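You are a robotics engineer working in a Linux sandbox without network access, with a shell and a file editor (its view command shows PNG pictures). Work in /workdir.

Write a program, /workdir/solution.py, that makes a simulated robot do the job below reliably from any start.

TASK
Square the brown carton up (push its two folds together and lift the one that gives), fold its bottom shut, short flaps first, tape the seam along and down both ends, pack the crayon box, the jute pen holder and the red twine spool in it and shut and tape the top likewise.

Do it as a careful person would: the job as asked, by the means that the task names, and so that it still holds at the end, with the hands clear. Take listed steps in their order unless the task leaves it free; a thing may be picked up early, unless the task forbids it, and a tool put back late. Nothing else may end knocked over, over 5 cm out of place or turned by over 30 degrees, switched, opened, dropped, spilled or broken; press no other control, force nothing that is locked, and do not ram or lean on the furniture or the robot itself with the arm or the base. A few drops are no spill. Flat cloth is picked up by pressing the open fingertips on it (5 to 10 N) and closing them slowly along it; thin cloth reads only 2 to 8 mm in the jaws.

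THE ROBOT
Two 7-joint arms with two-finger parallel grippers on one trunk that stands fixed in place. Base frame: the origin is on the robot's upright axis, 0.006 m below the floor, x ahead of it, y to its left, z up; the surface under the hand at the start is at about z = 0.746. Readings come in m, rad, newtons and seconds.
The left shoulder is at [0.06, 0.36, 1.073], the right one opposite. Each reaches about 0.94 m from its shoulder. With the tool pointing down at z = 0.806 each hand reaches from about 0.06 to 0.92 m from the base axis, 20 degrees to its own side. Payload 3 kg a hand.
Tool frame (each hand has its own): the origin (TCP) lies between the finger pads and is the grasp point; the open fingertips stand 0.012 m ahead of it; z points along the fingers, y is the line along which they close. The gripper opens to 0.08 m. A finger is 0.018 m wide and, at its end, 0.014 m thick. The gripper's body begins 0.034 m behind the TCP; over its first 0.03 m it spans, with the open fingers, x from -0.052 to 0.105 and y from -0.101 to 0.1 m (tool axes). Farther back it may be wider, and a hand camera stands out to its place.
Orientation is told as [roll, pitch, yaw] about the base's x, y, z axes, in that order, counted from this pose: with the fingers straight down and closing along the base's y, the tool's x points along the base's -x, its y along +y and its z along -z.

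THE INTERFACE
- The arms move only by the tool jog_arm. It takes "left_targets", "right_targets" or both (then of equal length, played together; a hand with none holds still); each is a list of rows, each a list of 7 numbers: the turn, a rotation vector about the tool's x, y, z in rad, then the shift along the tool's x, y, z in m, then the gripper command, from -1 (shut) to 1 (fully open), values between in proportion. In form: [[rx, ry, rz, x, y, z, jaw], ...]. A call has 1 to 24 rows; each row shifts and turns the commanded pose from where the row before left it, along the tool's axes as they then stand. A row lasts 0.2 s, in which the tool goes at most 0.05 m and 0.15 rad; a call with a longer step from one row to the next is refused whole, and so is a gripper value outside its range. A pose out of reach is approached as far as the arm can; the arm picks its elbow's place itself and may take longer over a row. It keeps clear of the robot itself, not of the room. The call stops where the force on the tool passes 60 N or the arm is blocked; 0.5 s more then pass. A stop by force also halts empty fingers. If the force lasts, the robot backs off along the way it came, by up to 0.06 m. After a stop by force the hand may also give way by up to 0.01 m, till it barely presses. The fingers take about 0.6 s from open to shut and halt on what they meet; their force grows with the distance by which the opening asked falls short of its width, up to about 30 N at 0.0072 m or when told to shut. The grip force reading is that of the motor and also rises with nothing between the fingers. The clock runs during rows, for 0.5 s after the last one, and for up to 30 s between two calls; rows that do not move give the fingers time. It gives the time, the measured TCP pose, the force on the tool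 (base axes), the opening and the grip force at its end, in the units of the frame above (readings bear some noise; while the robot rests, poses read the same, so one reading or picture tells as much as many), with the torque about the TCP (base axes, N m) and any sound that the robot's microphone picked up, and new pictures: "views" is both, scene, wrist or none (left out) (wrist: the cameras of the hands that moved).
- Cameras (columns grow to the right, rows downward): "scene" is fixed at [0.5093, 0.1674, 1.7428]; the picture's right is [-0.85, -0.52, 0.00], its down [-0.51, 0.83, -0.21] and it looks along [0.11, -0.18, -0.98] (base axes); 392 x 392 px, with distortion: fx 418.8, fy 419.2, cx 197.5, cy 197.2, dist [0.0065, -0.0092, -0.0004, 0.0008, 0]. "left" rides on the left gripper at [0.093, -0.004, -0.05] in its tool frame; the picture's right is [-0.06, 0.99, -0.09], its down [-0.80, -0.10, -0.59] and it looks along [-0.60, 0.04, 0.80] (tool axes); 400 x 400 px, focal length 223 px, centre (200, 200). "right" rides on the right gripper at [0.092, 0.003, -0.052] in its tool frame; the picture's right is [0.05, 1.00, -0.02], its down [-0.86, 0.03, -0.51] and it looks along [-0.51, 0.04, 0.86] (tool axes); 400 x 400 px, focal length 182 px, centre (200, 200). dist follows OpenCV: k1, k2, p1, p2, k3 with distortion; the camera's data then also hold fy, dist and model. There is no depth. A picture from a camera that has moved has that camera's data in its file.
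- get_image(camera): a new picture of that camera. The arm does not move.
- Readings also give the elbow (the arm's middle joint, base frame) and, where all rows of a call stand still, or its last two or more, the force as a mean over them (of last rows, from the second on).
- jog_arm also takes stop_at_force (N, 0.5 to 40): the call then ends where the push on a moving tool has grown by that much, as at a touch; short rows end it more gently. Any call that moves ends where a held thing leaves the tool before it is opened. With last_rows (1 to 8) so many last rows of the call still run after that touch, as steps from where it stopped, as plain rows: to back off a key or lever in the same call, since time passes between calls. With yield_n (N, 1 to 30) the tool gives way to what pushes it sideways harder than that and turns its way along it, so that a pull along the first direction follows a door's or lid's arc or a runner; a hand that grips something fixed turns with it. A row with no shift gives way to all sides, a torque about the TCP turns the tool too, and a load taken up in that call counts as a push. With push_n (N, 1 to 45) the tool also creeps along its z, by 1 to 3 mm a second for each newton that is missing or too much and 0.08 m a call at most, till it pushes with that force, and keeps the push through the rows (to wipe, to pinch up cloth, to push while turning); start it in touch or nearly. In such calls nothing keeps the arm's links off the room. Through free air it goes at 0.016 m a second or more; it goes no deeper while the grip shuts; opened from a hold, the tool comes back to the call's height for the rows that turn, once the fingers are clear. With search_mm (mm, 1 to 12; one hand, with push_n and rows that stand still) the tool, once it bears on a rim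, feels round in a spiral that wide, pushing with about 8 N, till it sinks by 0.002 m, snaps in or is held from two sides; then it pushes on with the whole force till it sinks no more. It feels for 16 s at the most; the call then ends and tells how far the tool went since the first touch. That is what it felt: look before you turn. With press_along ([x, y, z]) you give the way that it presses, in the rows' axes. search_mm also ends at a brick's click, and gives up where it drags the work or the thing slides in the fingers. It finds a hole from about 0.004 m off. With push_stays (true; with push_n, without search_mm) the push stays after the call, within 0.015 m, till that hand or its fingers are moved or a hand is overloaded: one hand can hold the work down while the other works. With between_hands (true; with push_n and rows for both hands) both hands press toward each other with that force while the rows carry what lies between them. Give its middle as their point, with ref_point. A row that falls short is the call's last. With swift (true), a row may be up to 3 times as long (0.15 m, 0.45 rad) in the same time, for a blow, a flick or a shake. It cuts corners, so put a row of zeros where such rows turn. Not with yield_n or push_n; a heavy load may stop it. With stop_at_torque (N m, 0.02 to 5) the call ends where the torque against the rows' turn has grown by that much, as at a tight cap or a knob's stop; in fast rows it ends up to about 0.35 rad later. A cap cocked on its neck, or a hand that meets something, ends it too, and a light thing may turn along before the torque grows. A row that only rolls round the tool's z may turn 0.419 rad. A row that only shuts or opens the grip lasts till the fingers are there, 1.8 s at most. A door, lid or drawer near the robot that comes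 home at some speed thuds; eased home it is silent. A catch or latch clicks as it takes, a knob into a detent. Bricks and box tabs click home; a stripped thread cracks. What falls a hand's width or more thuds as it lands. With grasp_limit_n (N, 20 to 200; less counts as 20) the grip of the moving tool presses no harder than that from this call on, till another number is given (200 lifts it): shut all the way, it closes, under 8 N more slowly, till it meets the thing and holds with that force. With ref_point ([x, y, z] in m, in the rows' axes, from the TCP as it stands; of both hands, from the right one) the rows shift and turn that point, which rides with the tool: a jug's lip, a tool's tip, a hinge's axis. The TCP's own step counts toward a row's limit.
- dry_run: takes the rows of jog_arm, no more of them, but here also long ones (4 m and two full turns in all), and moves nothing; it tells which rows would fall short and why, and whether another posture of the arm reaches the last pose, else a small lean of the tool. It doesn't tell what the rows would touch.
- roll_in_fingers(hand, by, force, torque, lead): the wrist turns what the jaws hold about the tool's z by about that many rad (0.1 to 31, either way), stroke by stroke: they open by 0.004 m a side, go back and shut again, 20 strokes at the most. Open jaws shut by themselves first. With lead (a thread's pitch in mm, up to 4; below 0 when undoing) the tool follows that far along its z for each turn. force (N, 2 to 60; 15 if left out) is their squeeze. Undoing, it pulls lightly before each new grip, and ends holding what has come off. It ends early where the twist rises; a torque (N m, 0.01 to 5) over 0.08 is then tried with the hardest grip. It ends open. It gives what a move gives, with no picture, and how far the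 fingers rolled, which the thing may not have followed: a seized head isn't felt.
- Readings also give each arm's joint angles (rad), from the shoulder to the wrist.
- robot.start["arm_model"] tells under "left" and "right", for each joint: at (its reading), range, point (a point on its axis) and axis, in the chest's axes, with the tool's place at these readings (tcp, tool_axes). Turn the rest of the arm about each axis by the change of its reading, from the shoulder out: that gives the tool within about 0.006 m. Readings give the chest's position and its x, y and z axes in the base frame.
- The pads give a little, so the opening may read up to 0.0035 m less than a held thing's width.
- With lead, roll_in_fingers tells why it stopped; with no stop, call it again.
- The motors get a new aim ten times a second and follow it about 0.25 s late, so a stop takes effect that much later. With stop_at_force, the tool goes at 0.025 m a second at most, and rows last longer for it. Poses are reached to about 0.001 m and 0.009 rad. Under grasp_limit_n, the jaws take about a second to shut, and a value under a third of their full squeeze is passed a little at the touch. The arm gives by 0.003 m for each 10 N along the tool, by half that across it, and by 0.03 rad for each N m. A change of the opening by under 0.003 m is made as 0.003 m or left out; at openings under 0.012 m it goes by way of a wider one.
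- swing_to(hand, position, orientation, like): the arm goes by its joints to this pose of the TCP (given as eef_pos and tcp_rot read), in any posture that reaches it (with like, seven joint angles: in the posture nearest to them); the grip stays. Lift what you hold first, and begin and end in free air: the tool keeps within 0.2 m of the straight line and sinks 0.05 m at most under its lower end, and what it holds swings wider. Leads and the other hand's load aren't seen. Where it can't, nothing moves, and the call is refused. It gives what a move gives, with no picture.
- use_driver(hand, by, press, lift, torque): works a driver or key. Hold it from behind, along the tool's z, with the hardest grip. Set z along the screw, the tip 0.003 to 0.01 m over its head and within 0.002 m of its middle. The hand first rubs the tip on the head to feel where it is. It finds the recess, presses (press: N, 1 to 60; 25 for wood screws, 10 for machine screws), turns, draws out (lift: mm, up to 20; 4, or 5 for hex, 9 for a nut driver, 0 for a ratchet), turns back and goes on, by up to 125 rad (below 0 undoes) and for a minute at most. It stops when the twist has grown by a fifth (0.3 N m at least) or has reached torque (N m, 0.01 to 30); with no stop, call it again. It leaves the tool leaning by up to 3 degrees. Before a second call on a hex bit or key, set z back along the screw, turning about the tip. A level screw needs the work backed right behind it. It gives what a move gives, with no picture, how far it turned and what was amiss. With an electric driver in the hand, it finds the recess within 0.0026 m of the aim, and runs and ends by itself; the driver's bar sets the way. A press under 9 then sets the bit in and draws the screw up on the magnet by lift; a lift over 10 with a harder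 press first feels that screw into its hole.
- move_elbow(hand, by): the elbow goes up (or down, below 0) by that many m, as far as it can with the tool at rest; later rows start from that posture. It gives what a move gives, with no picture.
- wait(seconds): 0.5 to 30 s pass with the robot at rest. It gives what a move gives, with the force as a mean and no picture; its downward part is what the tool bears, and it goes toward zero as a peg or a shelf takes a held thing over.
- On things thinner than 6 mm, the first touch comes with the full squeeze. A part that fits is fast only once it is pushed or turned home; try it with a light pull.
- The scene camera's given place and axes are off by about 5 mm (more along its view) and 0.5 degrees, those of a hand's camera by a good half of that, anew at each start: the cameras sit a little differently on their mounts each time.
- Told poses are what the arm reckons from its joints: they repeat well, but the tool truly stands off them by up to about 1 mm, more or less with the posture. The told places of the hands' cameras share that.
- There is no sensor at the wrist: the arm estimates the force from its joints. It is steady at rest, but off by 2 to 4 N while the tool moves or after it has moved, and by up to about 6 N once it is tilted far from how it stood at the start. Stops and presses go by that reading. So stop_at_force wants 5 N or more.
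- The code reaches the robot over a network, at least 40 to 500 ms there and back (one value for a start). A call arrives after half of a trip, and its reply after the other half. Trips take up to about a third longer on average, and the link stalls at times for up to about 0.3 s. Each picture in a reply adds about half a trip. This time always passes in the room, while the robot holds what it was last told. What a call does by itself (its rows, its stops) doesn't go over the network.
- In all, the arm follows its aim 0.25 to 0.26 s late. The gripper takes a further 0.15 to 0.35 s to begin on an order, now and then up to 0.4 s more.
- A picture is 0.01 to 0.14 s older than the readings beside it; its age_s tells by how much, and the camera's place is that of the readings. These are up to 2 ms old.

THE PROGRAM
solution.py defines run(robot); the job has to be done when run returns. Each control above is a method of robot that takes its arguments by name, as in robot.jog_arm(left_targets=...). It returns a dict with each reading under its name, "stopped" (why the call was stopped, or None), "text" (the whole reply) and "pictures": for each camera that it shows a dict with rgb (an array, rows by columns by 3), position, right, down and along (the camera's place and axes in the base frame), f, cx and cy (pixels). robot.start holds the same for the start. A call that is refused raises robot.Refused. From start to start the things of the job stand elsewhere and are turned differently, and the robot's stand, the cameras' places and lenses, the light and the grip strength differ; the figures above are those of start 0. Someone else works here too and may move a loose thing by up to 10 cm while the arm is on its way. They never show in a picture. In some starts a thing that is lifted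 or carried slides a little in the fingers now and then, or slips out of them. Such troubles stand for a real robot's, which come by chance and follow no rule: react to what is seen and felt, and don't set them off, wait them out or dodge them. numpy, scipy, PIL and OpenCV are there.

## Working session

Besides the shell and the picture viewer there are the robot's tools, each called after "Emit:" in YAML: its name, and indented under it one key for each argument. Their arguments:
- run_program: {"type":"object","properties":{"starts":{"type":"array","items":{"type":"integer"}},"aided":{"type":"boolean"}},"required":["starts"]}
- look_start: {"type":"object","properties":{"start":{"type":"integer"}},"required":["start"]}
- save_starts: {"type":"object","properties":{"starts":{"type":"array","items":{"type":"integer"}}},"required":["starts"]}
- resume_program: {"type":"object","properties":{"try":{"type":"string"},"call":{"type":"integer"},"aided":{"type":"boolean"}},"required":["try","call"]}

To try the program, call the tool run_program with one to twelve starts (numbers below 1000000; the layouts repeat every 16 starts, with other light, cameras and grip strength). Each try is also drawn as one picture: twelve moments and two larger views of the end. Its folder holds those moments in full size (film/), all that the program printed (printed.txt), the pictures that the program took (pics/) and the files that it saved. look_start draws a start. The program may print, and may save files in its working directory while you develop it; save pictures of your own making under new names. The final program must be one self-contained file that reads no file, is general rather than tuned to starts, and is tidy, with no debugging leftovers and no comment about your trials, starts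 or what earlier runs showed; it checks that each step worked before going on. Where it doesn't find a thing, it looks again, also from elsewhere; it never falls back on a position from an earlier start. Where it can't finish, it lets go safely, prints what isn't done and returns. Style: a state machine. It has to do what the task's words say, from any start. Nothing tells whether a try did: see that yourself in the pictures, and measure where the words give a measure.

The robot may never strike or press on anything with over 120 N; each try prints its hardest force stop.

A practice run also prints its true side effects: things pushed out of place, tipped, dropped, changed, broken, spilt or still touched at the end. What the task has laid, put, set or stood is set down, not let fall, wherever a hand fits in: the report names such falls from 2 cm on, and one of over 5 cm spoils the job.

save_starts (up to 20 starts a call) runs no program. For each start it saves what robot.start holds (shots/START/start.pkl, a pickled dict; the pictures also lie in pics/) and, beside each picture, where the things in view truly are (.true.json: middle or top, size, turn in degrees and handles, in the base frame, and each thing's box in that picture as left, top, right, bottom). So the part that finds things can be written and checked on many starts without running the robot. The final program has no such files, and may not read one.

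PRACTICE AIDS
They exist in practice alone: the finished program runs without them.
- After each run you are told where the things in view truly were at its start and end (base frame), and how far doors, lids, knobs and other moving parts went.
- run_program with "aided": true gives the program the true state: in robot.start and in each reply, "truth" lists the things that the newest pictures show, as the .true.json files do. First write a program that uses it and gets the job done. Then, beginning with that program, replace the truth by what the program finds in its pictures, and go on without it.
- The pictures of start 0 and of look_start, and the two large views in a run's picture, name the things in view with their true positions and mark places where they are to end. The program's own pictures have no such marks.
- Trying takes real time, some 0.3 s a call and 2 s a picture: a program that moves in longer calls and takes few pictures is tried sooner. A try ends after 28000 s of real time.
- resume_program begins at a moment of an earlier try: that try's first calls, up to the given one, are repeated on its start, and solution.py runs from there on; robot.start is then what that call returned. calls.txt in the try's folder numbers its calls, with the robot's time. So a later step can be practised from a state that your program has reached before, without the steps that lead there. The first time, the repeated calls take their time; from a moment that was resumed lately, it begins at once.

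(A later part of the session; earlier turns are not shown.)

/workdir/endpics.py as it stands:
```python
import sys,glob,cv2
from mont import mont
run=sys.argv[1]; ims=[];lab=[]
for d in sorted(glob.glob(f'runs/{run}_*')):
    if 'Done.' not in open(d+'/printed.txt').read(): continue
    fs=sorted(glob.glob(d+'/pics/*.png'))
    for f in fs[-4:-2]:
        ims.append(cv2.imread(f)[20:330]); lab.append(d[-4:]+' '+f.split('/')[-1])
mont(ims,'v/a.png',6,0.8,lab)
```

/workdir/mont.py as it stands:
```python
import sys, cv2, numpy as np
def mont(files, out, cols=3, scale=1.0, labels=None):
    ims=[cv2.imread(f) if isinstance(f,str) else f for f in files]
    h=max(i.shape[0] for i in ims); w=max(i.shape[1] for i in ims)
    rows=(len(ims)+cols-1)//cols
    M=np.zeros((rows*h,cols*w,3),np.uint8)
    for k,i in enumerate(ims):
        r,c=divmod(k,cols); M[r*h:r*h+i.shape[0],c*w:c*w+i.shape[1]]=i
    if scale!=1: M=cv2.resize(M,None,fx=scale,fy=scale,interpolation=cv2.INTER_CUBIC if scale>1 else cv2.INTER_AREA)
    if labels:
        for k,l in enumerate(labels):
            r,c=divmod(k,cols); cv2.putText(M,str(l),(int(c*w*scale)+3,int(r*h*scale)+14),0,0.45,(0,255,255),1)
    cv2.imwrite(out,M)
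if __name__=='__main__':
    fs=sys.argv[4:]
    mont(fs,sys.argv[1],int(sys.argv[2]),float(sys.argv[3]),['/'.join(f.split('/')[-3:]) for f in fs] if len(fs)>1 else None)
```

Emit:
run_program:
  starts: [1024,1025,1026,1027,1028,1029,1030,1031,1032,1033,1034,1035]

```text
start 1024: the program ran to its end; ended at 851 s after 476 calls; force stops 0; side effects: none; picture: runs/126_start1024/film.png
truly, at the start (base frame, m): brown carton middle [0.586, -0.062, 0.749], turned -90.0 degrees; crayon box middle [0.729, 0.243, 0.759], turned 90.0 degrees; brown carton inside top [0.539, -0.062, 0.826], turned -90.0 degrees; jute pen holder middle [0.517, 0.197, 0.781], turned 66.0 degrees; red twine spool middle [0.627, 0.295, 0.768], turned -64.0 degrees; brown carton back wall middle [0.587, -0.212, 0.757], turned to 178.0 degrees (shut 90.0, open 0.0); brown carton back top flap middle [0.679, -0.211, 0.757], turned to 0.0 degrees (shut 90.0, open 0.0); brown carton back bottom flap middle [0.496, -0.212, 0.757], turned to 0.2 degrees (shut 90.0, open 0.0); brown carton front top flap middle [0.678, -0.061, 0.749], turned to 0.0 degrees (shut 90.0, open 0.0); brown carton left wall middle [0.586, -0.027, 0.755], turned to 2.0 degrees (shut 90.0, open 0.0); brown carton left top flap middle [0.673, -0.026, 0.755], turned to 0.0 degrees (shut 90.0, open 0.0); brown carton front bottom flap middle [0.495, -0.062, 0.749], turned to 0.0 degrees (shut 90.0, open 0.0); red tape gun middle [0.582, -0.392, 0.775], turned -57.0 degrees; brown carton left bottom flap middle [0.499, -0.027, 0.755], turned to 0.0 degrees (shut 90.0, open 0.0); carton leaflet middle [0.947, -0.091, 0.879], turned -113.0 degrees
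truly, at the end (base frame, m): brown carton middle [0.562, 0.086, 0.801], turned -4.0 degrees; brown carton left top flap middle [0.486, 0.017, 0.85], turned to 90.6 degrees (shut 90.0, open 0.0); brown carton front top flap middle [0.559, 0.048, 0.854], turned to 90.3 degrees (shut 90.0, open 0.0); brown carton back top flap middle [0.559, -0.029, 0.854], turned to 90.3 degrees (shut 90.0, open 0.0); brown carton left wall middle [0.447, 0.018, 0.801], turned to 87.5 degrees (shut 90.0, open 0.0); brown carton back wall middle [0.556, -0.067, 0.801], turned to 92.5 degrees (shut 90.0, open 0.0); brown carton right top flap middle [0.632, 0.002, 0.85], turned to 90.3 degrees (shut 90.0, open 0.0); brown carton right wall middle [0.67, 0.001, 0.801], turned to 87.5 degrees (shut 90.0, open 0.0); red tape gun middle [0.583, -0.394, 0.775], turned -56.0 degrees
truly, parts that move: brown carton back wall turns from 90 (shut) to 0 (open) degrees: 178 at the start, 76.9 to 178 on the way, 92.5 at the end; brown carton back top flap turns from 90 (shut) to 0 (open) degrees: 0 at the start, -97.5 to 90.3 on the way, 90.3 at the end; brown carton back bottom flap turns from 90 (shut) to 0 (open) degrees: 0.2 at the start, -0.5 to 90.3 on the way, 90 at the end; brown carton front top flap turns from 90 (shut) to 0 (open) degrees: 0 at the start, -96.7 to 90.3 on the way, 90.3 at the end; brown carton left wall turns from 90 (shut) to 0 (open) degrees: 2 at the start, 2 to 103.1 on the way, 87.5 at the end; brown carton left top flap turns from 90 (shut) to 0 (open) degrees: 0 at the start, 0 to 172 on the way, 90.6 at the end; brown carton front bottom flap turns from 90 (shut) to 0 (open) degrees: 0 at the start, -0.2 to 90.3 on the way, 90 at the end; brown carton left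 bottom flap turns from 90 (shut) to 0 (open) degrees: 0 at the start, 0 to 168.4 on the way, 89.7 at the end
pack: stopped in row 9 (left hand): the held thing left the tool; the commanded pose is now the measured one
Done.

start 1025: the program ran to its end; ended at 864 s after 465 calls; force stops 0; side effects: none; picture: runs/126_start1025/film.png
truly, at the start (base frame, m): brown carton middle [0.614, 0.016, 0.749], turned -86.0 degrees; crayon box middle [0.757, 0.284, 0.76], turned -97.0 degrees; brown carton inside top [0.567, 0.013, 0.825], turned -86.0 degrees; jute pen holder middle [0.503, 0.285, 0.783], turned 88.0 degrees; red twine spool middle [0.667, 0.366, 0.768], turned -141.0 degrees; brown carton back wall middle [0.625, -0.133, 0.758], turned to 178.0 degrees (shut 90.0, open 0.0); brown carton right wall middle [0.627, -0.168, 0.751], turned to 2.0 degrees (shut 90.0, open 0.0); brown carton back bottom flap middle [0.534, -0.14, 0.758], turned to 0.0 degrees (shut 90.0, open 0.0); brown carton back top flap middle [0.716, -0.127, 0.758], turned to 0.0 degrees (shut 90.0, open 0.0); brown carton right bottom flap middle [0.54, -0.174, 0.751], turned to -0.0 degrees (shut 90.0, open 0.0); brown carton right top flap middle [0.714, -0.162, 0.751], turned to -0.0 degrees (shut 90.0, open 0.0); red tape gun middle [0.602, -0.341, 0.776], turned -38.0 degrees; brown carton front bottom flap middle [0.523, 0.01, 0.749], turned to 0.0 degrees (shut 90.0, open 0.0); brown carton left wall middle [0.611, 0.051, 0.755], turned to 2.0 degrees (shut 90.0, open 0.0); brown carton front top flap middle [0.705, 0.023, 0.749], turned to 0.0 degrees (shut 90.0, open 0.0); brown carton left bottom flap middle [0.524, 0.045, 0.755], turned to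 0.0 degrees (shut 90.0, open 0.0)
truly, at the end (base frame, m): brown carton middle [0.555, 0.076, 0.802], turned -4.0 degrees; brown carton left top flap middle [0.48, 0.006, 0.851], turned to 90.3 degrees (shut 90.0, open 0.0); brown carton front top flap middle [0.552, 0.038, 0.855], turned to 90.4 degrees (shut 90.0, open 0.0); brown carton back top flap middle [0.554, -0.039, 0.855], turned to 90.3 degrees (shut 90.0, open 0.0); brown carton back wall middle [0.551, -0.077, 0.802], turned to 92.6 degrees (shut 90.0, open 0.0); brown carton left wall middle [0.442, 0.007, 0.802], turned to 87.4 degrees (shut 90.0, open 0.0); red tape gun middle [0.609, -0.345, 0.776], turned -37.0 degrees
truly, parts that move: brown carton back wall turns from 90 (shut) to 0 (open) degrees: 178 at the start, 87.6 to 178 on the way, 92.6 at the end; brown carton right wall turns from 90 (shut) to 0 (open) degrees: 2 at the start, 2 to 92.4 on the way, 87.4 at the end; brown carton back bottom flap turns from 90 (shut) to 0 (open) degrees: 0 at the start, -0.7 to 90.3 on the way, 90 at the end; brown carton back top flap turns from 90 (shut) to 0 (open) degrees: 0 at the start, -97.1 to 90.3 on the way, 90.3 at the end; brown carton right bottom flap turns from 90 (shut) to 0 (open) degrees: -0 at the start, -0 to 171.3 on the way, 89.7 at the end; brown carton right top flap turns from 90 (shut) to 0 (open) degrees: -0 at the start, -0 to 172 on the way, 91.1 at the end; brown carton front bottom flap turns from 90 (shut) to 0 (open) degrees: 0 at the start, -0.8 to 90.4 on the way, 90 at the end; brown carton left wall turns from 90 (shut) to 0 (open) degrees: 2 at the start, 2 to 92.4 on the way, 87.4 at the end
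fold_short: the short flaps bind
fold_short: the short flaps do not stay level
Done.

start 1026: the program ran to its end; ended at 1100 s after 589 calls; force stops 0; side effects: none; picture: runs/126_start1026/film.png
truly, at the start (base frame, m): brown carton middle [0.585, -0.027, 0.739], turned -109.0 degrees; crayon box middle [0.727, 0.206, 0.749], turned -14.0 degrees; brown carton inside top [0.54, -0.012, 0.815], turned -109.0 degrees; jute pen holder middle [0.499, 0.183, 0.771], turned -106.0 degrees; red twine spool middle [0.597, 0.231, 0.759], turned -38.0 degrees; brown carton back top flap middle [0.623, -0.198, 0.748], turned to 0.0 degrees (shut 90.0, open 0.0); brown carton back wall middle [0.536, -0.169, 0.748], turned to 178.0 degrees (shut 90.0, open 0.0); brown carton back bottom flap middle [0.45, -0.14, 0.748], turned to 0.0 degrees (shut 90.0, open 0.0); red tape gun middle [0.556, -0.422, 0.766], turned -11.0 degrees; brown carton front top flap middle [0.671, -0.057, 0.739], turned to 0.0 degrees (shut 90.0, open 0.0); brown carton left top flap middle [0.679, -0.022, 0.745], turned to 0.0 degrees (shut 90.0, open 0.0); brown carton left wall middle [0.596, 0.006, 0.745], turned to 2.0 degrees (shut 90.0, open 0.0); brown carton front bottom flap middle [0.498, 0.002, 0.739], turned to 0.0 degrees (shut 90.0, open 0.0); brown carton left bottom flap middle [0.513, 0.034, 0.745], turned to 0.0 degrees (shut 90.0, open 0.0); carton leaflet middle [0.928, -0.128, 0.87], turned -97.0 degrees
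truly, at the end (base frame, m): brown carton middle [0.559, 0.081, 0.792], turned -5.0 degrees; red tape gun middle [0.554, -0.423, 0.766], turned -11.0 degrees; brown carton left top flap middle [0.482, 0.013, 0.841], turned to 90.7 degrees (shut 90.0, open 0.0); brown carton front top flap middle [0.555, 0.043, 0.845], turned to 90.3 degrees (shut 90.0, open 0.0); brown carton left wall middle [0.444, 0.014, 0.792], turned to 87.4 degrees (shut 90.0, open 0.0); brown carton back wall middle [0.552, -0.072, 0.792], turned to 92.6 degrees (shut 90.0, open 0.0); brown carton back top flap middle [0.555, -0.034, 0.845], turned to 90.3 degrees (shut 90.0, open 0.0)
truly, parts that move: brown carton back top flap turns from 90 (shut) to 0 (open) degrees: 0 at the start, -98 to 90.4 on the way, 90.3 at the end; brown carton back wall turns from 90 (shut) to 0 (open) degrees: 178 at the start, 75.1 to 178 on the way, 92.6 at the end; brown carton back bottom flap turns from 90 (shut) to 0 (open) degrees: 0 at the start, -1.1 to 90.3 on the way, 90 at the end; brown carton front top flap turns from 90 (shut) to 0 (open) degrees: 0 at the start, -96.4 to 90.4 on the way, 90.3 at the end; brown carton left top flap turns from 90 (shut) to 0 (open) degrees: 0 at the start, 0 to 171.6 on the way, 90.7 at the end; brown carton left wall turns from 90 (shut) to 0 (open) degrees: 2 at the start, 2 to 104.9 on the way, 87.4 at the end; brown carton front bottom flap turns from 90 (shut) to 0 (open) degrees: 0 at the start, -1.3 to 90.3 on the way, 90 at the end; brown carton left bottom flap turns from 90 (shut) to 0 (open) degrees: 0 at the start, 0 to 166.8 on the way, 89.7 at the end
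make_room: stopped in row 8 (left hand): the held thing left the tool; the commanded pose is now the measured one
tape: stopped in row 21 (right hand): the held thing left the tool; the commanded pose is now the measured one
retrieve: the tape gun is out of reach
retrieve: the right hand fell short
Done.

start 1027: the program ran to its end; ended at 870 s after 428 calls; force stops 0; side effects: none; picture: runs/126_start1027/film.png
truly, at the start (base frame, m): brown carton middle [0.631, 0.188, 0.739], turned -56.0 degrees; crayon box middle [0.754, 0.366, 0.748], turned -105.0 degrees; brown carton inside top [0.592, 0.161, 0.815], turned -56.0 degrees; jute pen holder middle [0.522, 0.391, 0.77], turned -63.0 degrees; red twine spool middle [0.594, 0.473, 0.758], turned 172.0 degrees; brown carton back bottom flap middle [0.64, 0.012, 0.748], turned to 0.0 degrees (shut 90.0, open 0.0); brown carton back wall middle [0.715, 0.064, 0.748], turned to 178.0 degrees (shut 90.0, open 0.0); brown carton front bottom flap middle [0.555, 0.136, 0.739], turned to 0.0 degrees (shut 90.0, open 0.0); brown carton left bottom flap middle [0.539, 0.167, 0.745], turned to 0.0 degrees (shut 90.0, open 0.0); brown carton left wall middle [0.611, 0.217, 0.745], turned to 2.0 degrees (shut 90.0, open 0.0); brown carton left top flap middle [0.683, 0.266, 0.745], turned to 0.0 degrees (shut 90.0, open 0.0); brown carton back top flap middle [0.791, 0.116, 0.748], turned to 0.0 degrees (shut 90.0, open 0.0); red tape gun middle [0.72, -0.248, 0.766], turned -38.0 degrees; brown carton front top flap middle [0.706, 0.239, 0.739], turned to 0.0 degrees (shut 90.0, open 0.0)
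truly, at the end (base frame, m): brown carton middle [0.588, 0.086, 0.792], turned -8.0 degrees; brown carton left top flap middle [0.508, 0.022, 0.841], turned to 90.3 degrees (shut 90.0, open 0.0); brown carton front top flap middle [0.583, 0.049, 0.845], turned to 90.4 degrees (shut 90.0, open 0.0); brown carton back top flap middle [0.578, -0.029, 0.845], turned to 90.3 degrees (shut 90.0, open 0.0); brown carton left wall middle [0.47, 0.026, 0.792], turned to 87.5 degrees (shut 90.0, open 0.0); brown carton back wall middle [0.573, -0.066, 0.792], turned to 92.5 degrees (shut 90.0, open 0.0); brown carton right top flap middle [0.653, -0.002, 0.84], turned to 91.3 degrees (shut 90.0, open 0.0); brown carton right wall middle [0.691, -0.006, 0.792], turned to 87.5 degrees (shut 90.0, open 0.0)
truly, parts that move: brown carton back bottom flap turns from 90 (shut) to 0 (open) degrees: 0 at the start, 0 to 90.3 on the way, 90 at the end; brown carton back wall turns from 90 (shut) to 0 (open) degrees: 178 at the start, 87.5 to 178 on the way, 92.5 at the end; brown carton front bottom flap turns from 90 (shut) to 0 (open) degrees: 0 at the start, 0 to 90.4 on the way, 90 at the end; brown carton left bottom flap turns from 90 (shut) to 0 (open) degrees: 0 at the start, 0 to 171.7 on the way, 89.7 at the end; brown carton left wall turns from 90 (shut) to 0 (open) degrees: 2 at the start, 2 to 92.5 on the way, 87.5 at the end; brown carton left top flap turns from 90 (shut) to 0 (open) degrees: 0 at the start, 0 to 170.9 on the way, 90.3 at the end; brown carton back top flap turns from 90 (shut) to 0 (open) degrees: 0 at the start, -97.6 to 90.3 on the way, 90.3 at the end; brown carton front top flap turns from 90 (shut) to 0 (open) degrees: 0 at the start, -97.4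 to 90.4 on the way, 90.4 at the end
pack: stopped in row 9 (left hand): the held thing left the tool; the commanded pose is now the measured one
Done.

start 1028: the program ran to its end; ended at 824 s after 418 calls; force stops 0; side effects: none; picture: runs/126_start1028/film.png
truly, at the start (base frame, m): brown carton middle [0.601, 0.001, 0.732], turned -69.0 degrees; crayon box middle [0.729, 0.299, 0.743], turned 104.0 degrees; brown carton inside top [0.557, -0.016, 0.809], turned -69.0 degrees; jute pen holder middle [0.537, 0.234, 0.764], turned -150.0 degrees; red twine spool middle [0.622, 0.339, 0.753], turned 15.0 degrees; brown carton back wall middle [0.655, -0.139, 0.741], turned to 178.0 degrees (shut 90.0, open 0.0); brown carton right wall middle [0.668, -0.172, 0.735], turned to 2.0 degrees (shut 90.0, open 0.0); brown carton back top flap middle [0.74, -0.106, 0.741], turned to 0.0 degrees (shut 90.0, open 0.0); brown carton back bottom flap middle [0.57, -0.172, 0.741], turned to 0.0 degrees (shut 90.0, open 0.0); brown carton right top flap middle [0.749, -0.141, 0.735], turned to -0.0 degrees (shut 90.0, open 0.0); brown carton right bottom flap middle [0.586, -0.203, 0.735], turned to -0.0 degrees (shut 90.0, open 0.0); brown carton front top flap middle [0.686, 0.034, 0.732], turned to 0.0 degrees (shut 90.0, open 0.0); brown carton left wall middle [0.589, 0.033, 0.739], turned to 2.0 degrees (shut 90.0, open 0.0); brown carton front bottom flap middle [0.516, -0.032, 0.732], turned to 0.0 degrees (shut 90.0, open 0.0); red tape gun middle [0.677, -0.371, 0.76], turned 35.0 degrees; brown carton left top flap middle [0.67, 0.065, 0.739], turned to 0.0 degrees (shut 90.0, open 0.0)
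truly, at the end (base frame, m): brown carton middle [0.591, 0.076, 0.785], turned -9.0 degrees; brown carton left top flap middle [0.51, 0.013, 0.834], turned to 91.2 degrees (shut 90.0, open 0.0); brown carton front top flap middle [0.585, 0.039, 0.838], turned to 90.4 degrees (shut 90.0, open 0.0); brown carton back top flap middle [0.58, -0.039, 0.838], turned to 90.3 degrees (shut 90.0, open 0.0); brown carton left wall middle [0.472, 0.017, 0.785], turned to 87.4 degrees (shut 90.0, open 0.0); brown carton back wall middle [0.574, -0.076, 0.785], turned to 92.6 degrees (shut 90.0, open 0.0); brown carton right wall middle [0.693, -0.017, 0.785], turned to 87.4 degrees (shut 90.0, open 0.0)
truly, parts that move: brown carton back wall turns from 90 (shut) to 0 (open) degrees: 178 at the start, 84 to 178 on the way, 92.6 at the end; brown carton right wall turns from 90 (shut) to 0 (open) degrees: 2 at the start, 2 to 96 on the way, 87.4 at the end; brown carton back top flap turns from 90 (shut) to 0 (open) degrees: 0 at the start, -97.1 to 90.4 on the way, 90.3 at the end; brown carton back bottom flap turns from 90 (shut) to 0 (open) degrees: 0 at the start, -2.7 to 90.4 on the way, 90 at the end; brown carton right top flap turns from 90 (shut) to 0 (open) degrees: -0 at the start, -0 to 172 on the way, 90.6 at the end; brown carton right bottom flap turns from 90 (shut) to 0 (open) degrees: -0 at the start, -0 to 172 on the way, 89.7 at the end; brown carton front top flap turns from 90 (shut) to 0 (open) degrees: 0 at the start, -96.2 to 90.4 on the way, 90.4 at the end; brown carton left wall turns from 90 (shut) to 0 (open) degrees: 2 at the start, 2 to 96 on the way, 87.4 at the end
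Done.

start 1029: the program ran to its end; ended at 764 s after 408 calls; force stops 0; side effects: none; picture: runs/126_start1029/film.png
truly, at the start (base frame, m): brown carton middle [0.632, -0.045, 0.744], turned -71.0 degrees; crayon box middle [0.731, 0.229, 0.754], turned -50.0 degrees; brown carton inside top [0.587, -0.06, 0.821], turned -71.0 degrees; jute pen holder middle [0.574, 0.219, 0.777], turned 55.0 degrees; red twine spool middle [0.576, 0.343, 0.763], turned 98.0 degrees; brown carton back wall middle [0.68, -0.187, 0.753], turned to 178.0 degrees (shut 90.0, open 0.0); brown carton back bottom flap middle [0.594, -0.216, 0.753], turned to 0.0 degrees (shut 90.0, open 0.0); brown carton front bottom flap middle [0.545, -0.075, 0.744], turned to 0.0 degrees (shut 90.0, open 0.0); brown carton left wall middle [0.621, -0.012, 0.751], turned to 2.0 degrees (shut 90.0, open 0.0); brown carton right wall middle [0.692, -0.22, 0.747], turned to 2.0 degrees (shut 90.0, open 0.0); brown carton left bottom flap middle [0.538, -0.04, 0.751], turned to 0.0 degrees (shut 90.0, open 0.0); brown carton right bottom flap middle [0.609, -0.248, 0.747], turned to -0.0 degrees (shut 90.0, open 0.0); brown carton back top flap middle [0.767, -0.157, 0.753], turned to 0.0 degrees (shut 90.0, open 0.0); brown carton front top flap middle [0.718, -0.016, 0.744], turned to 0.0 degrees (shut 90.0, open 0.0); brown carton left top flap middle [0.703, 0.016, 0.751], turned to 0.0 degrees (shut 90.0, open 0.0); carton leaflet middle [0.921, -0.099, 0.875], turned -82.0 degrees
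truly, at the end (base frame, m): brown carton middle [0.546, 0.072, 0.797], turned -6.0 degrees; brown carton left top flap middle [0.469, 0.004, 0.846], turned to 90.2 degrees (shut 90.0, open 0.0); brown carton front top flap middle [0.543, 0.034, 0.85], turned to 90.3 degrees (shut 90.0, open 0.0); brown carton back top flap middle [0.542, -0.044, 0.85], turned to 90.3 degrees (shut 90.0, open 0.0); brown carton left wall middle [0.431, 0.006, 0.797], turned to 87.4 degrees (shut 90.0, open 0.0); brown carton back wall middle [0.538, -0.082, 0.797], turned to 92.6 degrees (shut 90.0, open 0.0); brown carton right top flap middle [0.615, -0.014, 0.846], turned to 90.4 degrees (shut 90.0, open 0.0); brown carton right wall middle [0.653, -0.016, 0.797], turned to 87.4 degrees (shut 90.0, open 0.0)
truly, parts that move: brown carton back wall turns from 90 (shut) to 0 (open) degrees: 178 at the start, 86 to 178 on the way, 92.6 at the end; brown carton back bottom flap turns from 90 (shut) to 0 (open) degrees: 0 at the start, -0.1 to 90.4 on the way, 90 at the end; brown carton front bottom flap turns from 90 (shut) to 0 (open) degrees: 0 at the start, 0 to 90.3 on the way, 90 at the end; brown carton left wall turns from 90 (shut) to 0 (open) degrees: 2 at the start, 2 to 94 on the way, 87.4 at the end; brown carton right wall turns from 90 (shut) to 0 (open) degrees: 2 at the start, 2 to 94 on the way, 87.4 at the end; brown carton left bottom flap turns from 90 (shut) to 0 (open) degrees: 0 at the start, 0 to 171.6 on the way, 89.7 at the end; brown carton right bottom flap turns from 90 (shut) to 0 (open) degrees: -0 at the start, -0 to 170.7 on the way, 89.7 at the end; brown carton back top flap turns from 90 (shut) to 0 (open) degrees: 0 at the start, -98 to 90.3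 on the way, 90.3 at the end
Done.

start 1030: the program ran to its end; ended at 994 s after 514 calls; force stops 0; side effects: none; picture: runs/126_start1030/film.png
truly, at the start (base frame, m): brown carton middle [0.53, 0.077, 0.734], turned -85.0 degrees; crayon box middle [0.688, 0.298, 0.743], turned 52.0 degrees; brown carton inside top [0.483, 0.073, 0.811], turned -85.0 degrees; jute pen holder middle [0.452, 0.323, 0.766], turned 172.0 degrees; red twine spool middle [0.508, 0.383, 0.753], turned 142.0 degrees; brown carton back bottom flap middle [0.452, -0.08, 0.743], turned to 0.0 degrees (shut 90.0, open 0.0); brown carton back wall middle [0.543, -0.072, 0.743], turned to 178.0 degrees (shut 90.0, open 0.0); brown carton right bottom flap middle [0.459, -0.115, 0.736], turned to -0.0 degrees (shut 90.0, open 0.0); brown carton right wall middle [0.546, -0.108, 0.736], turned to 2.0 degrees (shut 90.0, open 0.0); brown carton front bottom flap middle [0.439, 0.069, 0.734], turned to 0.0 degrees (shut 90.0, open 0.0); brown carton back top flap middle [0.634, -0.065, 0.743], turned to 0.0 degrees (shut 90.0, open 0.0); brown carton left bottom flap middle [0.44, 0.105, 0.74], turned to 0.0 degrees (shut 90.0, open 0.0); brown carton right top flap middle [0.633, -0.1, 0.736], turned to -0.0 degrees (shut 90.0, open 0.0); brown carton left wall middle [0.527, 0.112, 0.74], turned to 2.0 degrees (shut 90.0, open 0.0); brown carton front top flap middle [0.621, 0.085, 0.734], turned to 0.0 degrees (shut 90.0, open 0.0); brown carton left top flap middle [0.614, 0.119, 0.74], turned to 0.0 degrees (shut 90.0, open 0.0)
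truly, at the end (base frame, m): brown carton middle [0.513, 0.084, 0.787], turned -7.0 degrees; jute pen holder middle [0.503, -0.018, 0.792], turned 136.0 degrees; carton leaflet middle [0.884, -0.08, 0.865], turned -97.0 degrees; brown carton right top flap middle [0.579, -0.004, 0.835], turned to 92.5 degrees (shut 90.0, open 0.0); red tape gun middle [0.645, -0.239, 0.759], turned -128.0 degrees; brown carton right wall middle [0.617, -0.007, 0.787], turned to 87.4 degrees (shut 90.0, open 0.0); brown carton back top flap middle [0.503, -0.044, 0.868], turned to 42.7 degrees (shut 90.0, open 0.0); brown carton back wall middle [0.499, -0.069, 0.787], turned to 92.6 degrees (shut 90.0, open 0.0); brown carton front top flap middle [0.51, 0.061, 0.871], turned to 36.9 degrees (shut 90.0, open 0.0); brown carton left top flap middle [0.433, 0.018, 0.835], turned to 91.4 degrees (shut 90.0, open 0.0); brown carton left wall middle [0.395, 0.022, 0.787], turned to 87.4 degrees (shut 90.0, open 0.0)
truly, parts that move: brown carton back bottom flap turns from 90 (shut) to 0 (open) degrees: 0 at the start, -2 to 90.4 on the way, 90.2 at the end; brown carton back wall turns from 90 (shut) to 0 (open) degrees: 178 at the start, 86 to 178 on the way, 92.6 at the end; brown carton right bottom flap turns from 90 (shut) to 0 (open) degrees: -0 at the start, -0 to 172 on the way, 89.9 at the end; brown carton right wall turns from 90 (shut) to 0 (open) degrees: 2 at the start, 2 to 94 on the way, 87.4 at the end; brown carton front bottom flap turns from 90 (shut) to 0 (open) degrees: 0 at the start, -2 to 90.4 on the way, 90.2 at the end; brown carton back top flap turns from 90 (shut) to 0 (open) degrees: 0 at the start, -96.9 to 90.4 on the way, 42.7 at the end; brown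 carton left bottom flap turns from 90 (shut) to 0 (open) degrees: 0 at the start, 0 to 172 on the way, 89.9 at the end; brown carton right top flap turns from 90 (shut) to 0 (open) degrees: -0 at the start, -0 to 172 on the way, 92.5 at the end
tape: stopped in row 3 (right hand): the held thing left the tool; the commanded pose is now the measured one
pack: stopped in row 16 (left hand): the held thing left the tool; the commanded pose is now the measured one
retrieve: the fingers met something on the way down to the twine spool
tape: stopped in row 23 (right hand): the held thing left the tool; the commanded pose is now the measured one
retrieve: the fingers met something on the way down to the tape gun
retrieve: the fingers met something on the way down to the tape gun
retrieve: the fingers met something on the way down to the tape gun
Not done: shutting and taping the top, putting the tape gun back

start 1031: the program ran to its end; ended at 833 s after 467 calls; force stops 0; side effects: none; picture: runs/126_start1031/film.png
truly, at the start (base frame, m): brown carton middle [0.478, 0.107, 0.737], turned -104.0 degrees; crayon box middle [0.672, 0.286, 0.748], turned -103.0 degrees; brown carton inside top [0.433, 0.118, 0.814], turned -104.0 degrees; jute pen holder middle [0.483, 0.319, 0.768], turned 31.0 degrees; red twine spool middle [0.534, 0.419, 0.757], turned 8.0 degrees; brown carton back top flap middle [0.532, -0.06, 0.746], turned to 0.0 degrees (shut 90.0, open 0.0); brown carton back wall middle [0.443, -0.038, 0.746], turned to 178.0 degrees (shut 90.0, open 0.0); brown carton front top flap middle [0.567, 0.086, 0.737], turned to 0.0 degrees (shut 90.0, open 0.0); brown carton left top flap middle [0.572, 0.121, 0.744], turned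 to 0.0 degrees (shut 90.0, open 0.0); brown carton right wall middle [0.435, -0.073, 0.74], turned to 2.0 degrees (shut 90.0, open 0.0); brown carton left wall middle [0.487, 0.142, 0.744], turned to 2.0 degrees (shut 90.0, open 0.0); brown carton back bottom flap middle [0.354, -0.017, 0.746], turned to 0.0 degrees (shut 90.0, open 0.0); brown carton right bottom flap middle [0.35, -0.052, 0.74], turned to -0.0 degrees (shut 90.0, open 0.0); brown carton front bottom flap middle [0.39, 0.129, 0.737], turned to 0.0 degrees (shut 90.0, open 0.0); brown carton left bottom flap middle [0.402, 0.162, 0.744], turned to 0.0 degrees (shut 90.0, open 0.0); red tape gun middle [0.508, -0.265, 0.764], turned 20.0 degrees
truly, at the end (base frame, m): brown carton middle [0.519, 0.066, 0.79], turned -10.0 degrees; brown carton left top flap middle [0.437, 0.004, 0.839], turned to 90.3 degrees (shut 90.0, open 0.0); brown carton front top flap middle [0.513, 0.028, 0.843], turned to 90.3 degrees (shut 90.0, open 0.0); brown carton back top flap middle [0.506, -0.049, 0.843], turned to 90.3 degrees (shut 90.0, open 0.0); brown carton back wall middle [0.5, -0.086, 0.79], turned to 92.5 degrees (shut 90.0, open 0.0); brown carton left wall middle [0.399, 0.008, 0.79], turned to 87.5 degrees (shut 90.0, open 0.0); brown carton right top flap middle [0.582, -0.024, 0.839], turned to 90.3 degrees (shut 90.0, open 0.0); red tape gun middle [0.508, -0.261, 0.764], turned 21.0 degrees
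truly, parts that move: brown carton back top flap turns from 90 (shut) to 0 (open) degrees: 0 at the start, -98.1 to 90.3 on the way, 90.3 at the end; brown carton back wall turns from 90 (shut) to 0 (open) degrees: 178 at the start, 87.2 to 178 on the way, 92.5 at the end; brown carton front top flap turns from 90 (shut) to 0 (open) degrees: 0 at the start, -97.1 to 90.3 on the way, 90.3 at the end; brown carton left top flap turns from 90 (shut) to 0 (open) degrees: 0 at the start, 0 to 171.5 on the way, 90.3 at the end; brown carton right wall turns from 90 (shut) to 0 (open) degrees: 2 at the start, 2 to 92.8 on the way, 87.5 at the end; brown carton left wall turns from 90 (shut) to 0 (open) degrees: 2 at the start, 2 to 92.8 on the way, 87.5 at the end; brown carton back bottom flap turns from 90 (shut) to 0 (open) degrees: 0 at the start, -0.5 to 90.3 on the way, 90 at the end; brown carton right bottom flap turns from 90 (shut) to 0 (open) degrees: -0 at the start, -0 to 172 on the way, 89.7 at the end
make_room: stopped in row 5 (left hand): the held thing left the tool; the commanded pose is now the measured one
fold_short: the short flaps do not stay level
Done.

start 1032: the program ran to its end; ended at 1015 s after 469 calls; force stops 0; side effects: none; picture: runs/126_start1032/film.png
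truly, at the start (base frame, m): brown carton middle [0.493, -0.445, 0.733], turned -132.0 degrees; crayon box middle [0.751, -0.341, 0.742], turned -10.0 degrees; brown carton inside top [0.458, -0.413, 0.81], turned -132.0 degrees; jute pen holder middle [0.569, -0.279, 0.765], turned 153.0 degrees; red twine spool middle [0.693, -0.146, 0.753], turned 11.0 degrees; brown carton front bottom flap middle [0.425, -0.383, 0.733], turned to 0.0 degrees (shut 90.0, open 0.0); brown carton left bottom flap middle [0.451, -0.36, 0.739], turned to 0.0 degrees (shut 90.0, open 0.0); brown carton back bottom flap middle [0.324, -0.494, 0.742], turned to 0.0 degrees (shut 90.0, open 0.0); brown carton left wall middle [0.516, -0.419, 0.739], turned to 2.0 degrees (shut 90.0, open 0.0); brown carton back wall middle [0.392, -0.556, 0.742], turned to 178.0 degrees (shut 90.0, open 0.0); brown carton left top flap middle [0.581, -0.477, 0.739], turned to 0.0 degrees (shut 90.0, open 0.0); brown carton front top flap middle [0.56, -0.506, 0.733], turned to 0.0 degrees (shut 90.0, open 0.0); brown carton back top flap middle [0.46, -0.617, 0.742], turned to 0.0 degrees (shut 90.0, open 0.0)
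truly, at the end (base frame, m): brown carton middle [0.55, -0.18, 0.786], turned 0.0 degrees; brown carton left top flap middle [0.481, -0.256, 0.835], turned to 90.1 degrees (shut 90.0, open 0.0); brown carton front top flap middle [0.551, -0.218, 0.839], turned to 90.3 degrees (shut 90.0, open 0.0); brown carton back top flap middle [0.558, -0.295, 0.839], turned to 90.3 degrees (shut 90.0, open 0.0); brown carton left wall middle [0.442, -0.258, 0.786], turned to 87.4 degrees (shut 90.0, open 0.0); brown carton back wall middle [0.558, -0.333, 0.786], turned to 92.6 degrees (shut 90.0, open 0.0)
truly, parts that move: brown carton front bottom flap turns from 90 (shut) to 0 (open) degrees: 0 at the start, 0 to 90.4 on the way, 90 at the end; brown carton left bottom flap turns from 90 (shut) to 0 (open) degrees: 0 at the start, 0 to 172 on the way, 89.7 at the end; brown carton back bottom flap turns from 90 (shut) to 0 (open) degrees: 0 at the start, -0.1 to 90.4 on the way, 90 at the end; brown carton left wall turns from 90 (shut) to 0 (open) degrees: 2 at the start, 2 to 93.9 on the way, 87.4 at the end; brown carton back wall turns from 90 (shut) to 0 (open) degrees: 178 at the start, 86.1 to 178 on the way, 92.6 at the end; brown carton left top flap turns from 90 (shut) to 0 (open) degrees: 0 at the start, 0 to 168.7 on the way, 90.1 at the end; brown carton front top flap turns from 90 (shut) to 0 (open) degrees: 0 at the start, -97.1 to 90.3 on the way, 90.3 at the end; brown carton back top flap turns from 90 (shut) to 0 (open) degrees: 0 at the start, -97.5 to 90.3 on the way, 90.3 at the end
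Done.

start 1033: the program ran to its end; ended at 826 s after 452 calls; force stops 0; side effects: none; picture: runs/126_start1033/film.png
truly, at the start (base frame, m): brown carton middle [0.494, -0.051, 0.743], turned -87.0 degrees; crayon box middle [0.675, 0.24, 0.754], turned -153.0 degrees; brown carton inside top [0.447, -0.053, 0.82], turned -87.0 degrees; jute pen holder middle [0.54, 0.223, 0.777], turned 162.0 degrees; red twine spool middle [0.486, 0.124, 0.763], turned -13.0 degrees; brown carton back top flap middle [0.594, -0.195, 0.752], turned to 0.0 degrees (shut 90.0, open 0.0); brown carton back wall middle [0.503, -0.2, 0.752], turned to 178.0 degrees (shut 90.0, open 0.0); brown carton right top flap middle [0.592, -0.23, 0.746], turned to -0.0 degrees (shut 90.0, open 0.0); brown carton right wall middle [0.505, -0.236, 0.746], turned to 2.0 degrees (shut 90.0, open 0.0); brown carton front top flap middle [0.585, -0.045, 0.743], turned to 0.0 degrees (shut 90.0, open 0.0); brown carton back bottom flap middle [0.412, -0.206, 0.752], turned to 0.0 degrees (shut 90.0, open 0.0); brown carton right bottom flap middle [0.417, -0.24, 0.746], turned to -0.0 degrees (shut 90.0, open 0.0); brown carton left top flap middle [0.579, -0.01, 0.75], turned to 0.0 degrees (shut 90.0, open 0.0); brown carton left wall middle [0.492, -0.016, 0.75], turned to 2.0 degrees (shut 90.0, open 0.0); carton leaflet middle [0.833, -0.125, 0.874], turned -95.0 degrees; red tape gun middle [0.536, -0.422, 0.77], turned 64.0 degrees
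truly, at the end (base frame, m): brown carton middle [0.462, 0.118, 0.796], turned -4.0 degrees; brown carton left top flap middle [0.387, 0.048, 0.845], turned to 90.2 degrees (shut 90.0, open 0.0); brown carton front top flap middle [0.46, 0.08, 0.849], turned to 90.4 degrees (shut 90.0, open 0.0); brown carton back top flap middle [0.461, 0.002, 0.849], turned to 90.3 degrees (shut 90.0, open 0.0); brown carton left wall middle [0.349, 0.049, 0.796], turned to 87.5 degrees (shut 90.0, open 0.0); brown carton back wall middle [0.458, -0.036, 0.796], turned to 92.5 degrees (shut 90.0, open 0.0); brown carton right top flap middle [0.534, 0.034, 0.845], turned to 91.3 degrees (shut 90.0, open 0.0); brown carton right wall middle [0.572, 0.033, 0.796], turned to 87.5 degrees (shut 90.0, open 0.0)
truly, parts that move: brown carton back top flap turns from 90 (shut) to 0 (open) degrees: 0 at the start, -97.6 to 90.4 on the way, 90.3 at the end; brown carton back wall turns from 90 (shut) to 0 (open) degrees: 178 at the start, 85.9 to 178 on the way, 92.5 at the end; brown carton right top flap turns from 90 (shut) to 0 (open) degrees: -0 at the start, -0 to 172 on the way, 91.3 at the end; brown carton right wall turns from 90 (shut) to 0 (open) degrees: 2 at the start, 2 to 94.1 on the way, 87.5 at the end; brown carton front top flap turns from 90 (shut) to 0 (open) degrees: 0 at the start, -97.3 to 90.4 on the way, 90.4 at the end; brown carton back bottom flap turns from 90 (shut) to 0 (open) degrees: 0 at the start, -1.4 to 90.3 on the way, 90 at the end; brown carton right bottom flap turns from 90 (shut) to 0 (open) degrees: -0 at the start, -0 to 172 on the way, 89.7 at the end; brown carton left top flap turns from 90 (shut) to 0 (open) degrees: 0 at the start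, 0 to 170.2 on the way, 90.2 at the end
fold_short: the short flaps do not stay level
Done.

start 1034: the program ran to its end; ended at 914 s after 486 calls; force stops 0; side effects: none; picture: runs/126_start1034/film.png
truly, at the start (base frame, m): brown carton middle [0.576, 0.106, 0.739], turned -81.0 degrees; crayon box middle [0.722, 0.372, 0.75], turned -163.0 degrees; brown carton inside top [0.529, 0.098, 0.816], turned -81.0 degrees; jute pen holder middle [0.534, 0.365, 0.775], turned -175.0 degrees; red twine spool middle [0.553, 0.463, 0.759], turned 148.0 degrees; brown carton back bottom flap middle [0.51, -0.057, 0.748], turned to 0.0 degrees (shut 90.0, open 0.0); brown carton front bottom flap middle [0.486, 0.091, 0.739], turned to 0.0 degrees (shut 90.0, open 0.0); brown carton left bottom flap middle [0.484, 0.126, 0.746], turned to 0.0 degrees (shut 90.0, open 0.0); brown carton back wall middle [0.6, -0.042, 0.748], turned to 178.0 degrees (shut 90.0, open 0.0); brown carton left wall middle [0.57, 0.14, 0.746], turned to 2.0 degrees (shut 90.0, open 0.0); brown carton back top flap middle [0.69, -0.028, 0.748], turned to 0.0 degrees (shut 90.0, open 0.0)
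truly, at the end (base frame, m): brown carton middle [0.571, 0.085, 0.792], turned -14.0 degrees; brown carton left top flap middle [0.484, 0.029, 0.841], turned to 90.2 degrees (shut 90.0, open 0.0); brown carton front top flap middle [0.562, 0.048, 0.845], turned to 90.4 degrees (shut 90.0, open 0.0); brown carton back top flap middle [0.549, -0.028, 0.845], turned to 90.3 degrees (shut 90.0, open 0.0); brown carton back wall middle [0.54, -0.065, 0.792], turned to 92.5 degrees (shut 90.0, open 0.0); brown carton left wall middle [0.447, 0.036, 0.792], turned to 87.5 degrees (shut 90.0, open 0.0); brown carton right top flap middle [0.627, -0.009, 0.84], turned to 91.3 degrees (shut 90.0, open 0.0)
truly, parts that move: brown carton back bottom flap turns from 90 (shut) to 0 (open) degrees: 0 at the start, -0.2 to 90.3 on the way, 90 at the end; brown carton front bottom flap turns from 90 (shut) to 0 (open) degrees: 0 at the start, 0 to 90.3 on the way, 90 at the end; brown carton left bottom flap turns from 90 (shut) to 0 (open) degrees: 0 at the start, 0 to 169.7 on the way, 89.7 at the end; brown carton back wall turns from 90 (shut) to 0 (open) degrees: 178 at the start, 87.6 to 178 on the way, 92.5 at the end; brown carton left wall turns from 90 (shut) to 0 (open) degrees: 2 at the start, 2 to 92.4 on the way, 87.5 at the end; brown carton back top flap turns from 90 (shut) to 0 (open) degrees: 0 at the start, -97.9 to 90.3 on the way, 90.3 at the end; brown carton left top flap turns from 90 (shut) to 0 (open) degrees: 0 at the start, 0 to 171.3 on the way, 90.2 at the end; brown carton front top flap turns from 90 (shut) to 0 (open) degrees: 0 at the start, -96.9 to 90.4 on the way, 90.4 at the end
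pack: stopped in row 4 (left hand): the held thing left the tool; the commanded pose is now the measured one
pack: stopped in row 17 (left hand): the held thing left the tool; the commanded pose is now the measured one
Done.

start 1035: the program ran to its end; ended at 803 s after 403 calls; force stops 0; side effects: none; picture: runs/126_start1035/film.png
truly, at the start (base frame, m): brown carton middle [0.604, 0.11, 0.74], turned -91.0 degrees; crayon box middle [0.735, 0.303, 0.75], turned -153.0 degrees; brown carton inside top [0.557, 0.11, 0.817], turned -91.0 degrees; jute pen holder middle [0.598, 0.411, 0.771], turned 32.0 degrees; red twine spool middle [0.477, 0.39, 0.76], turned 40.0 degrees; brown carton back wall middle [0.603, -0.04, 0.75], turned to 178.0 degrees (shut 90.0, open 0.0); brown carton right wall middle [0.602, -0.076, 0.743], turned to 2.0 degrees (shut 90.0, open 0.0); brown carton back top flap middle [0.694, -0.041, 0.75], turned to 0.0 degrees (shut 90.0, open 0.0); brown carton back bottom flap middle [0.511, -0.039, 0.75], turned to 0.0 degrees (shut 90.0, open 0.0); brown carton right top flap middle [0.69, -0.076, 0.743], turned to -0.0 degrees (shut 90.0, open 0.0); brown carton right bottom flap middle [0.515, -0.075, 0.743], turned to -0.0 degrees (shut 90.0, open 0.0); brown carton front top flap middle [0.695, 0.109, 0.74], turned to 0.0 degrees (shut 90.0, open 0.0); brown carton left wall middle [0.604, 0.145, 0.747], turned to 2.0 degrees (shut 90.0, open 0.0); brown carton front bottom flap middle [0.513, 0.11, 0.74], turned to 0.0 degrees (shut 90.0, open 0.0); brown carton left top flap middle [0.692, 0.144, 0.747], turned to 0.0 degrees (shut 90.0, open 0.0); brown carton left bottom flap middle [0.517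, 0.146, 0.747], turned to 0.0 degrees (shut 90.0, open 0.0)
truly, at the end (base frame, m): brown carton middle [0.568, 0.073, 0.794], turned -4.0 degrees; brown carton left top flap middle [0.493, 0.002, 0.842], turned to 91.7 degrees (shut 90.0, open 0.0); brown carton front top flap middle [0.566, 0.035, 0.846], turned to 90.4 degrees (shut 90.0, open 0.0); brown carton back top flap middle [0.567, -0.043, 0.847], turned to 90.3 degrees (shut 90.0, open 0.0); brown carton left wall middle [0.455, 0.003, 0.794], turned to 87.5 degrees (shut 90.0, open 0.0); brown carton back wall middle [0.564, -0.081, 0.794], turned to 92.5 degrees (shut 90.0, open 0.0); brown carton right top flap middle [0.64, -0.011, 0.842], turned to 91.0 degrees (shut 90.0, open 0.0); brown carton right wall middle [0.678, -0.012, 0.794], turned to 87.5 degrees (shut 90.0, open 0.0); red tape gun middle [0.698, -0.281, 0.768], turned 59.0 degrees
truly, parts that move: brown carton back wall turns from 90 (shut) to 0 (open) degrees: 178 at the start, 86.3 to 178 on the way, 92.5 at the end; brown carton right wall turns from 90 (shut) to 0 (open) degrees: 2 at the start, 2 to 93.7 on the way, 87.5 at the end; brown carton back top flap turns from 90 (shut) to 0 (open) degrees: 0 at the start, -98.1 to 90.4 on the way, 90.3 at the end; brown carton back bottom flap turns from 90 (shut) to 0 (open) degrees: 0 at the start, 0 to 90.4 on the way, 90 at the end; brown carton right top flap turns from 90 (shut) to 0 (open) degrees: -0 at the start, -0 to 172 on the way, 91 at the end; brown carton right bottom flap turns from 90 (shut) to 0 (open) degrees: -0 at the start, -0 to 172 on the way, 89.7 at the end; brown carton front top flap turns from 90 (shut) to 0 (open) degrees: 0 at the start, -97.1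 to 90.4 on the way, 90.4 at the end; brown carton left wall turns from 90 (shut) to 0 (open) degrees: 2 at the start, 2 to 93.7 on the way, 87.5 at the end
Done.
```

```bash
cd /workdir && python3 endpics.py 126; ls runs/126_start1030 runs/126_start1030/pics | tail -40; tail -60 runs/126_start1030/calls.txt | cut -c1-220
```

```text
481_right.json
481_right.png
484_right.json
484_right.png
492_left.json
492_left.png
493_right.json
493_right.png
498_right.json
498_right.png
500_right.json
500_right.png
507_right.json
507_right.png
509_right.json
509_right.png
519_left.json
519_left.png
520_right.json
520_right.png
524_right.json
524_right.png
527_right.json
527_right.png
534_right.json
534_right.png
536_right.json
536_right.png
546_left.json
546_left.png
547_right.json
547_right.png
551_right.json
551_right.png
553_right.json
553_right.png
561_right.json
561_right.png
563_right.json
563_right.png
455 899.6 s jog_arm
456 900.0 s get_image
457 902.6 s jog_arm
458 904.5 s jog_arm
459 906.5 s jog_arm
460 908.3 s jog_arm
461 909.4 s jog_arm
462 910.4 s jog_arm
463 914.0 s jog_arm
464 915.8 s swing_to
465 917.8 s swing_to
466 918.1 s get_image
467 918.7 s get_image
468 921.4 s jog_arm
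469 924.1 s jog_arm
470 926.1 s jog_arm
471 926.4 s get_image
472 929.9 s jog_arm
473 930.2 s get_image
474 932.7 s jog_arm
475 933.1 s dry_run
476 933.4 s dry_run
477 935.7 s jog_arm
478 936.9 s move_elbow
479 938.5 s jog_arm
480 938.9 s get_image
481 941.1 s jog_arm
482 941.4 s get_image
483 944.1 s jog_arm
484 946.0 s jog_arm
485 947.8 s jog_arm
486 949.7 s jog_arm
487 950.8 s jog_arm
488 951.9 s jog_arm
489 955.4 s jog_arm
490 956.5 s swing_to
491 957.6 s swing_to
492 957.9 s get_image
493 958.5 s get_image
494 961.1 s jog_arm
495 964.7 s jog_arm
496 966.8 s jog_arm
497 967.1 s get_image
498 970.5 s jog_arm
499 970.9 s get_image
500 973.2 s jog_arm
501 973.7 s dry_run
502 974.2 s dry_run
503 976.5 s jog_arm
504 977.6 s move_elbow
505 979.2 s jog_arm
506 979.6 s get_image
507 981.8 s jog_arm
508 982.1 s get_image
509 985.1 s jog_arm
510 987.4 s jog_arm
511 989.2 s jog_arm
512 991.1 s jog_arm
513 992.3 s jog_arm
514 993.4 s jog_arm
```

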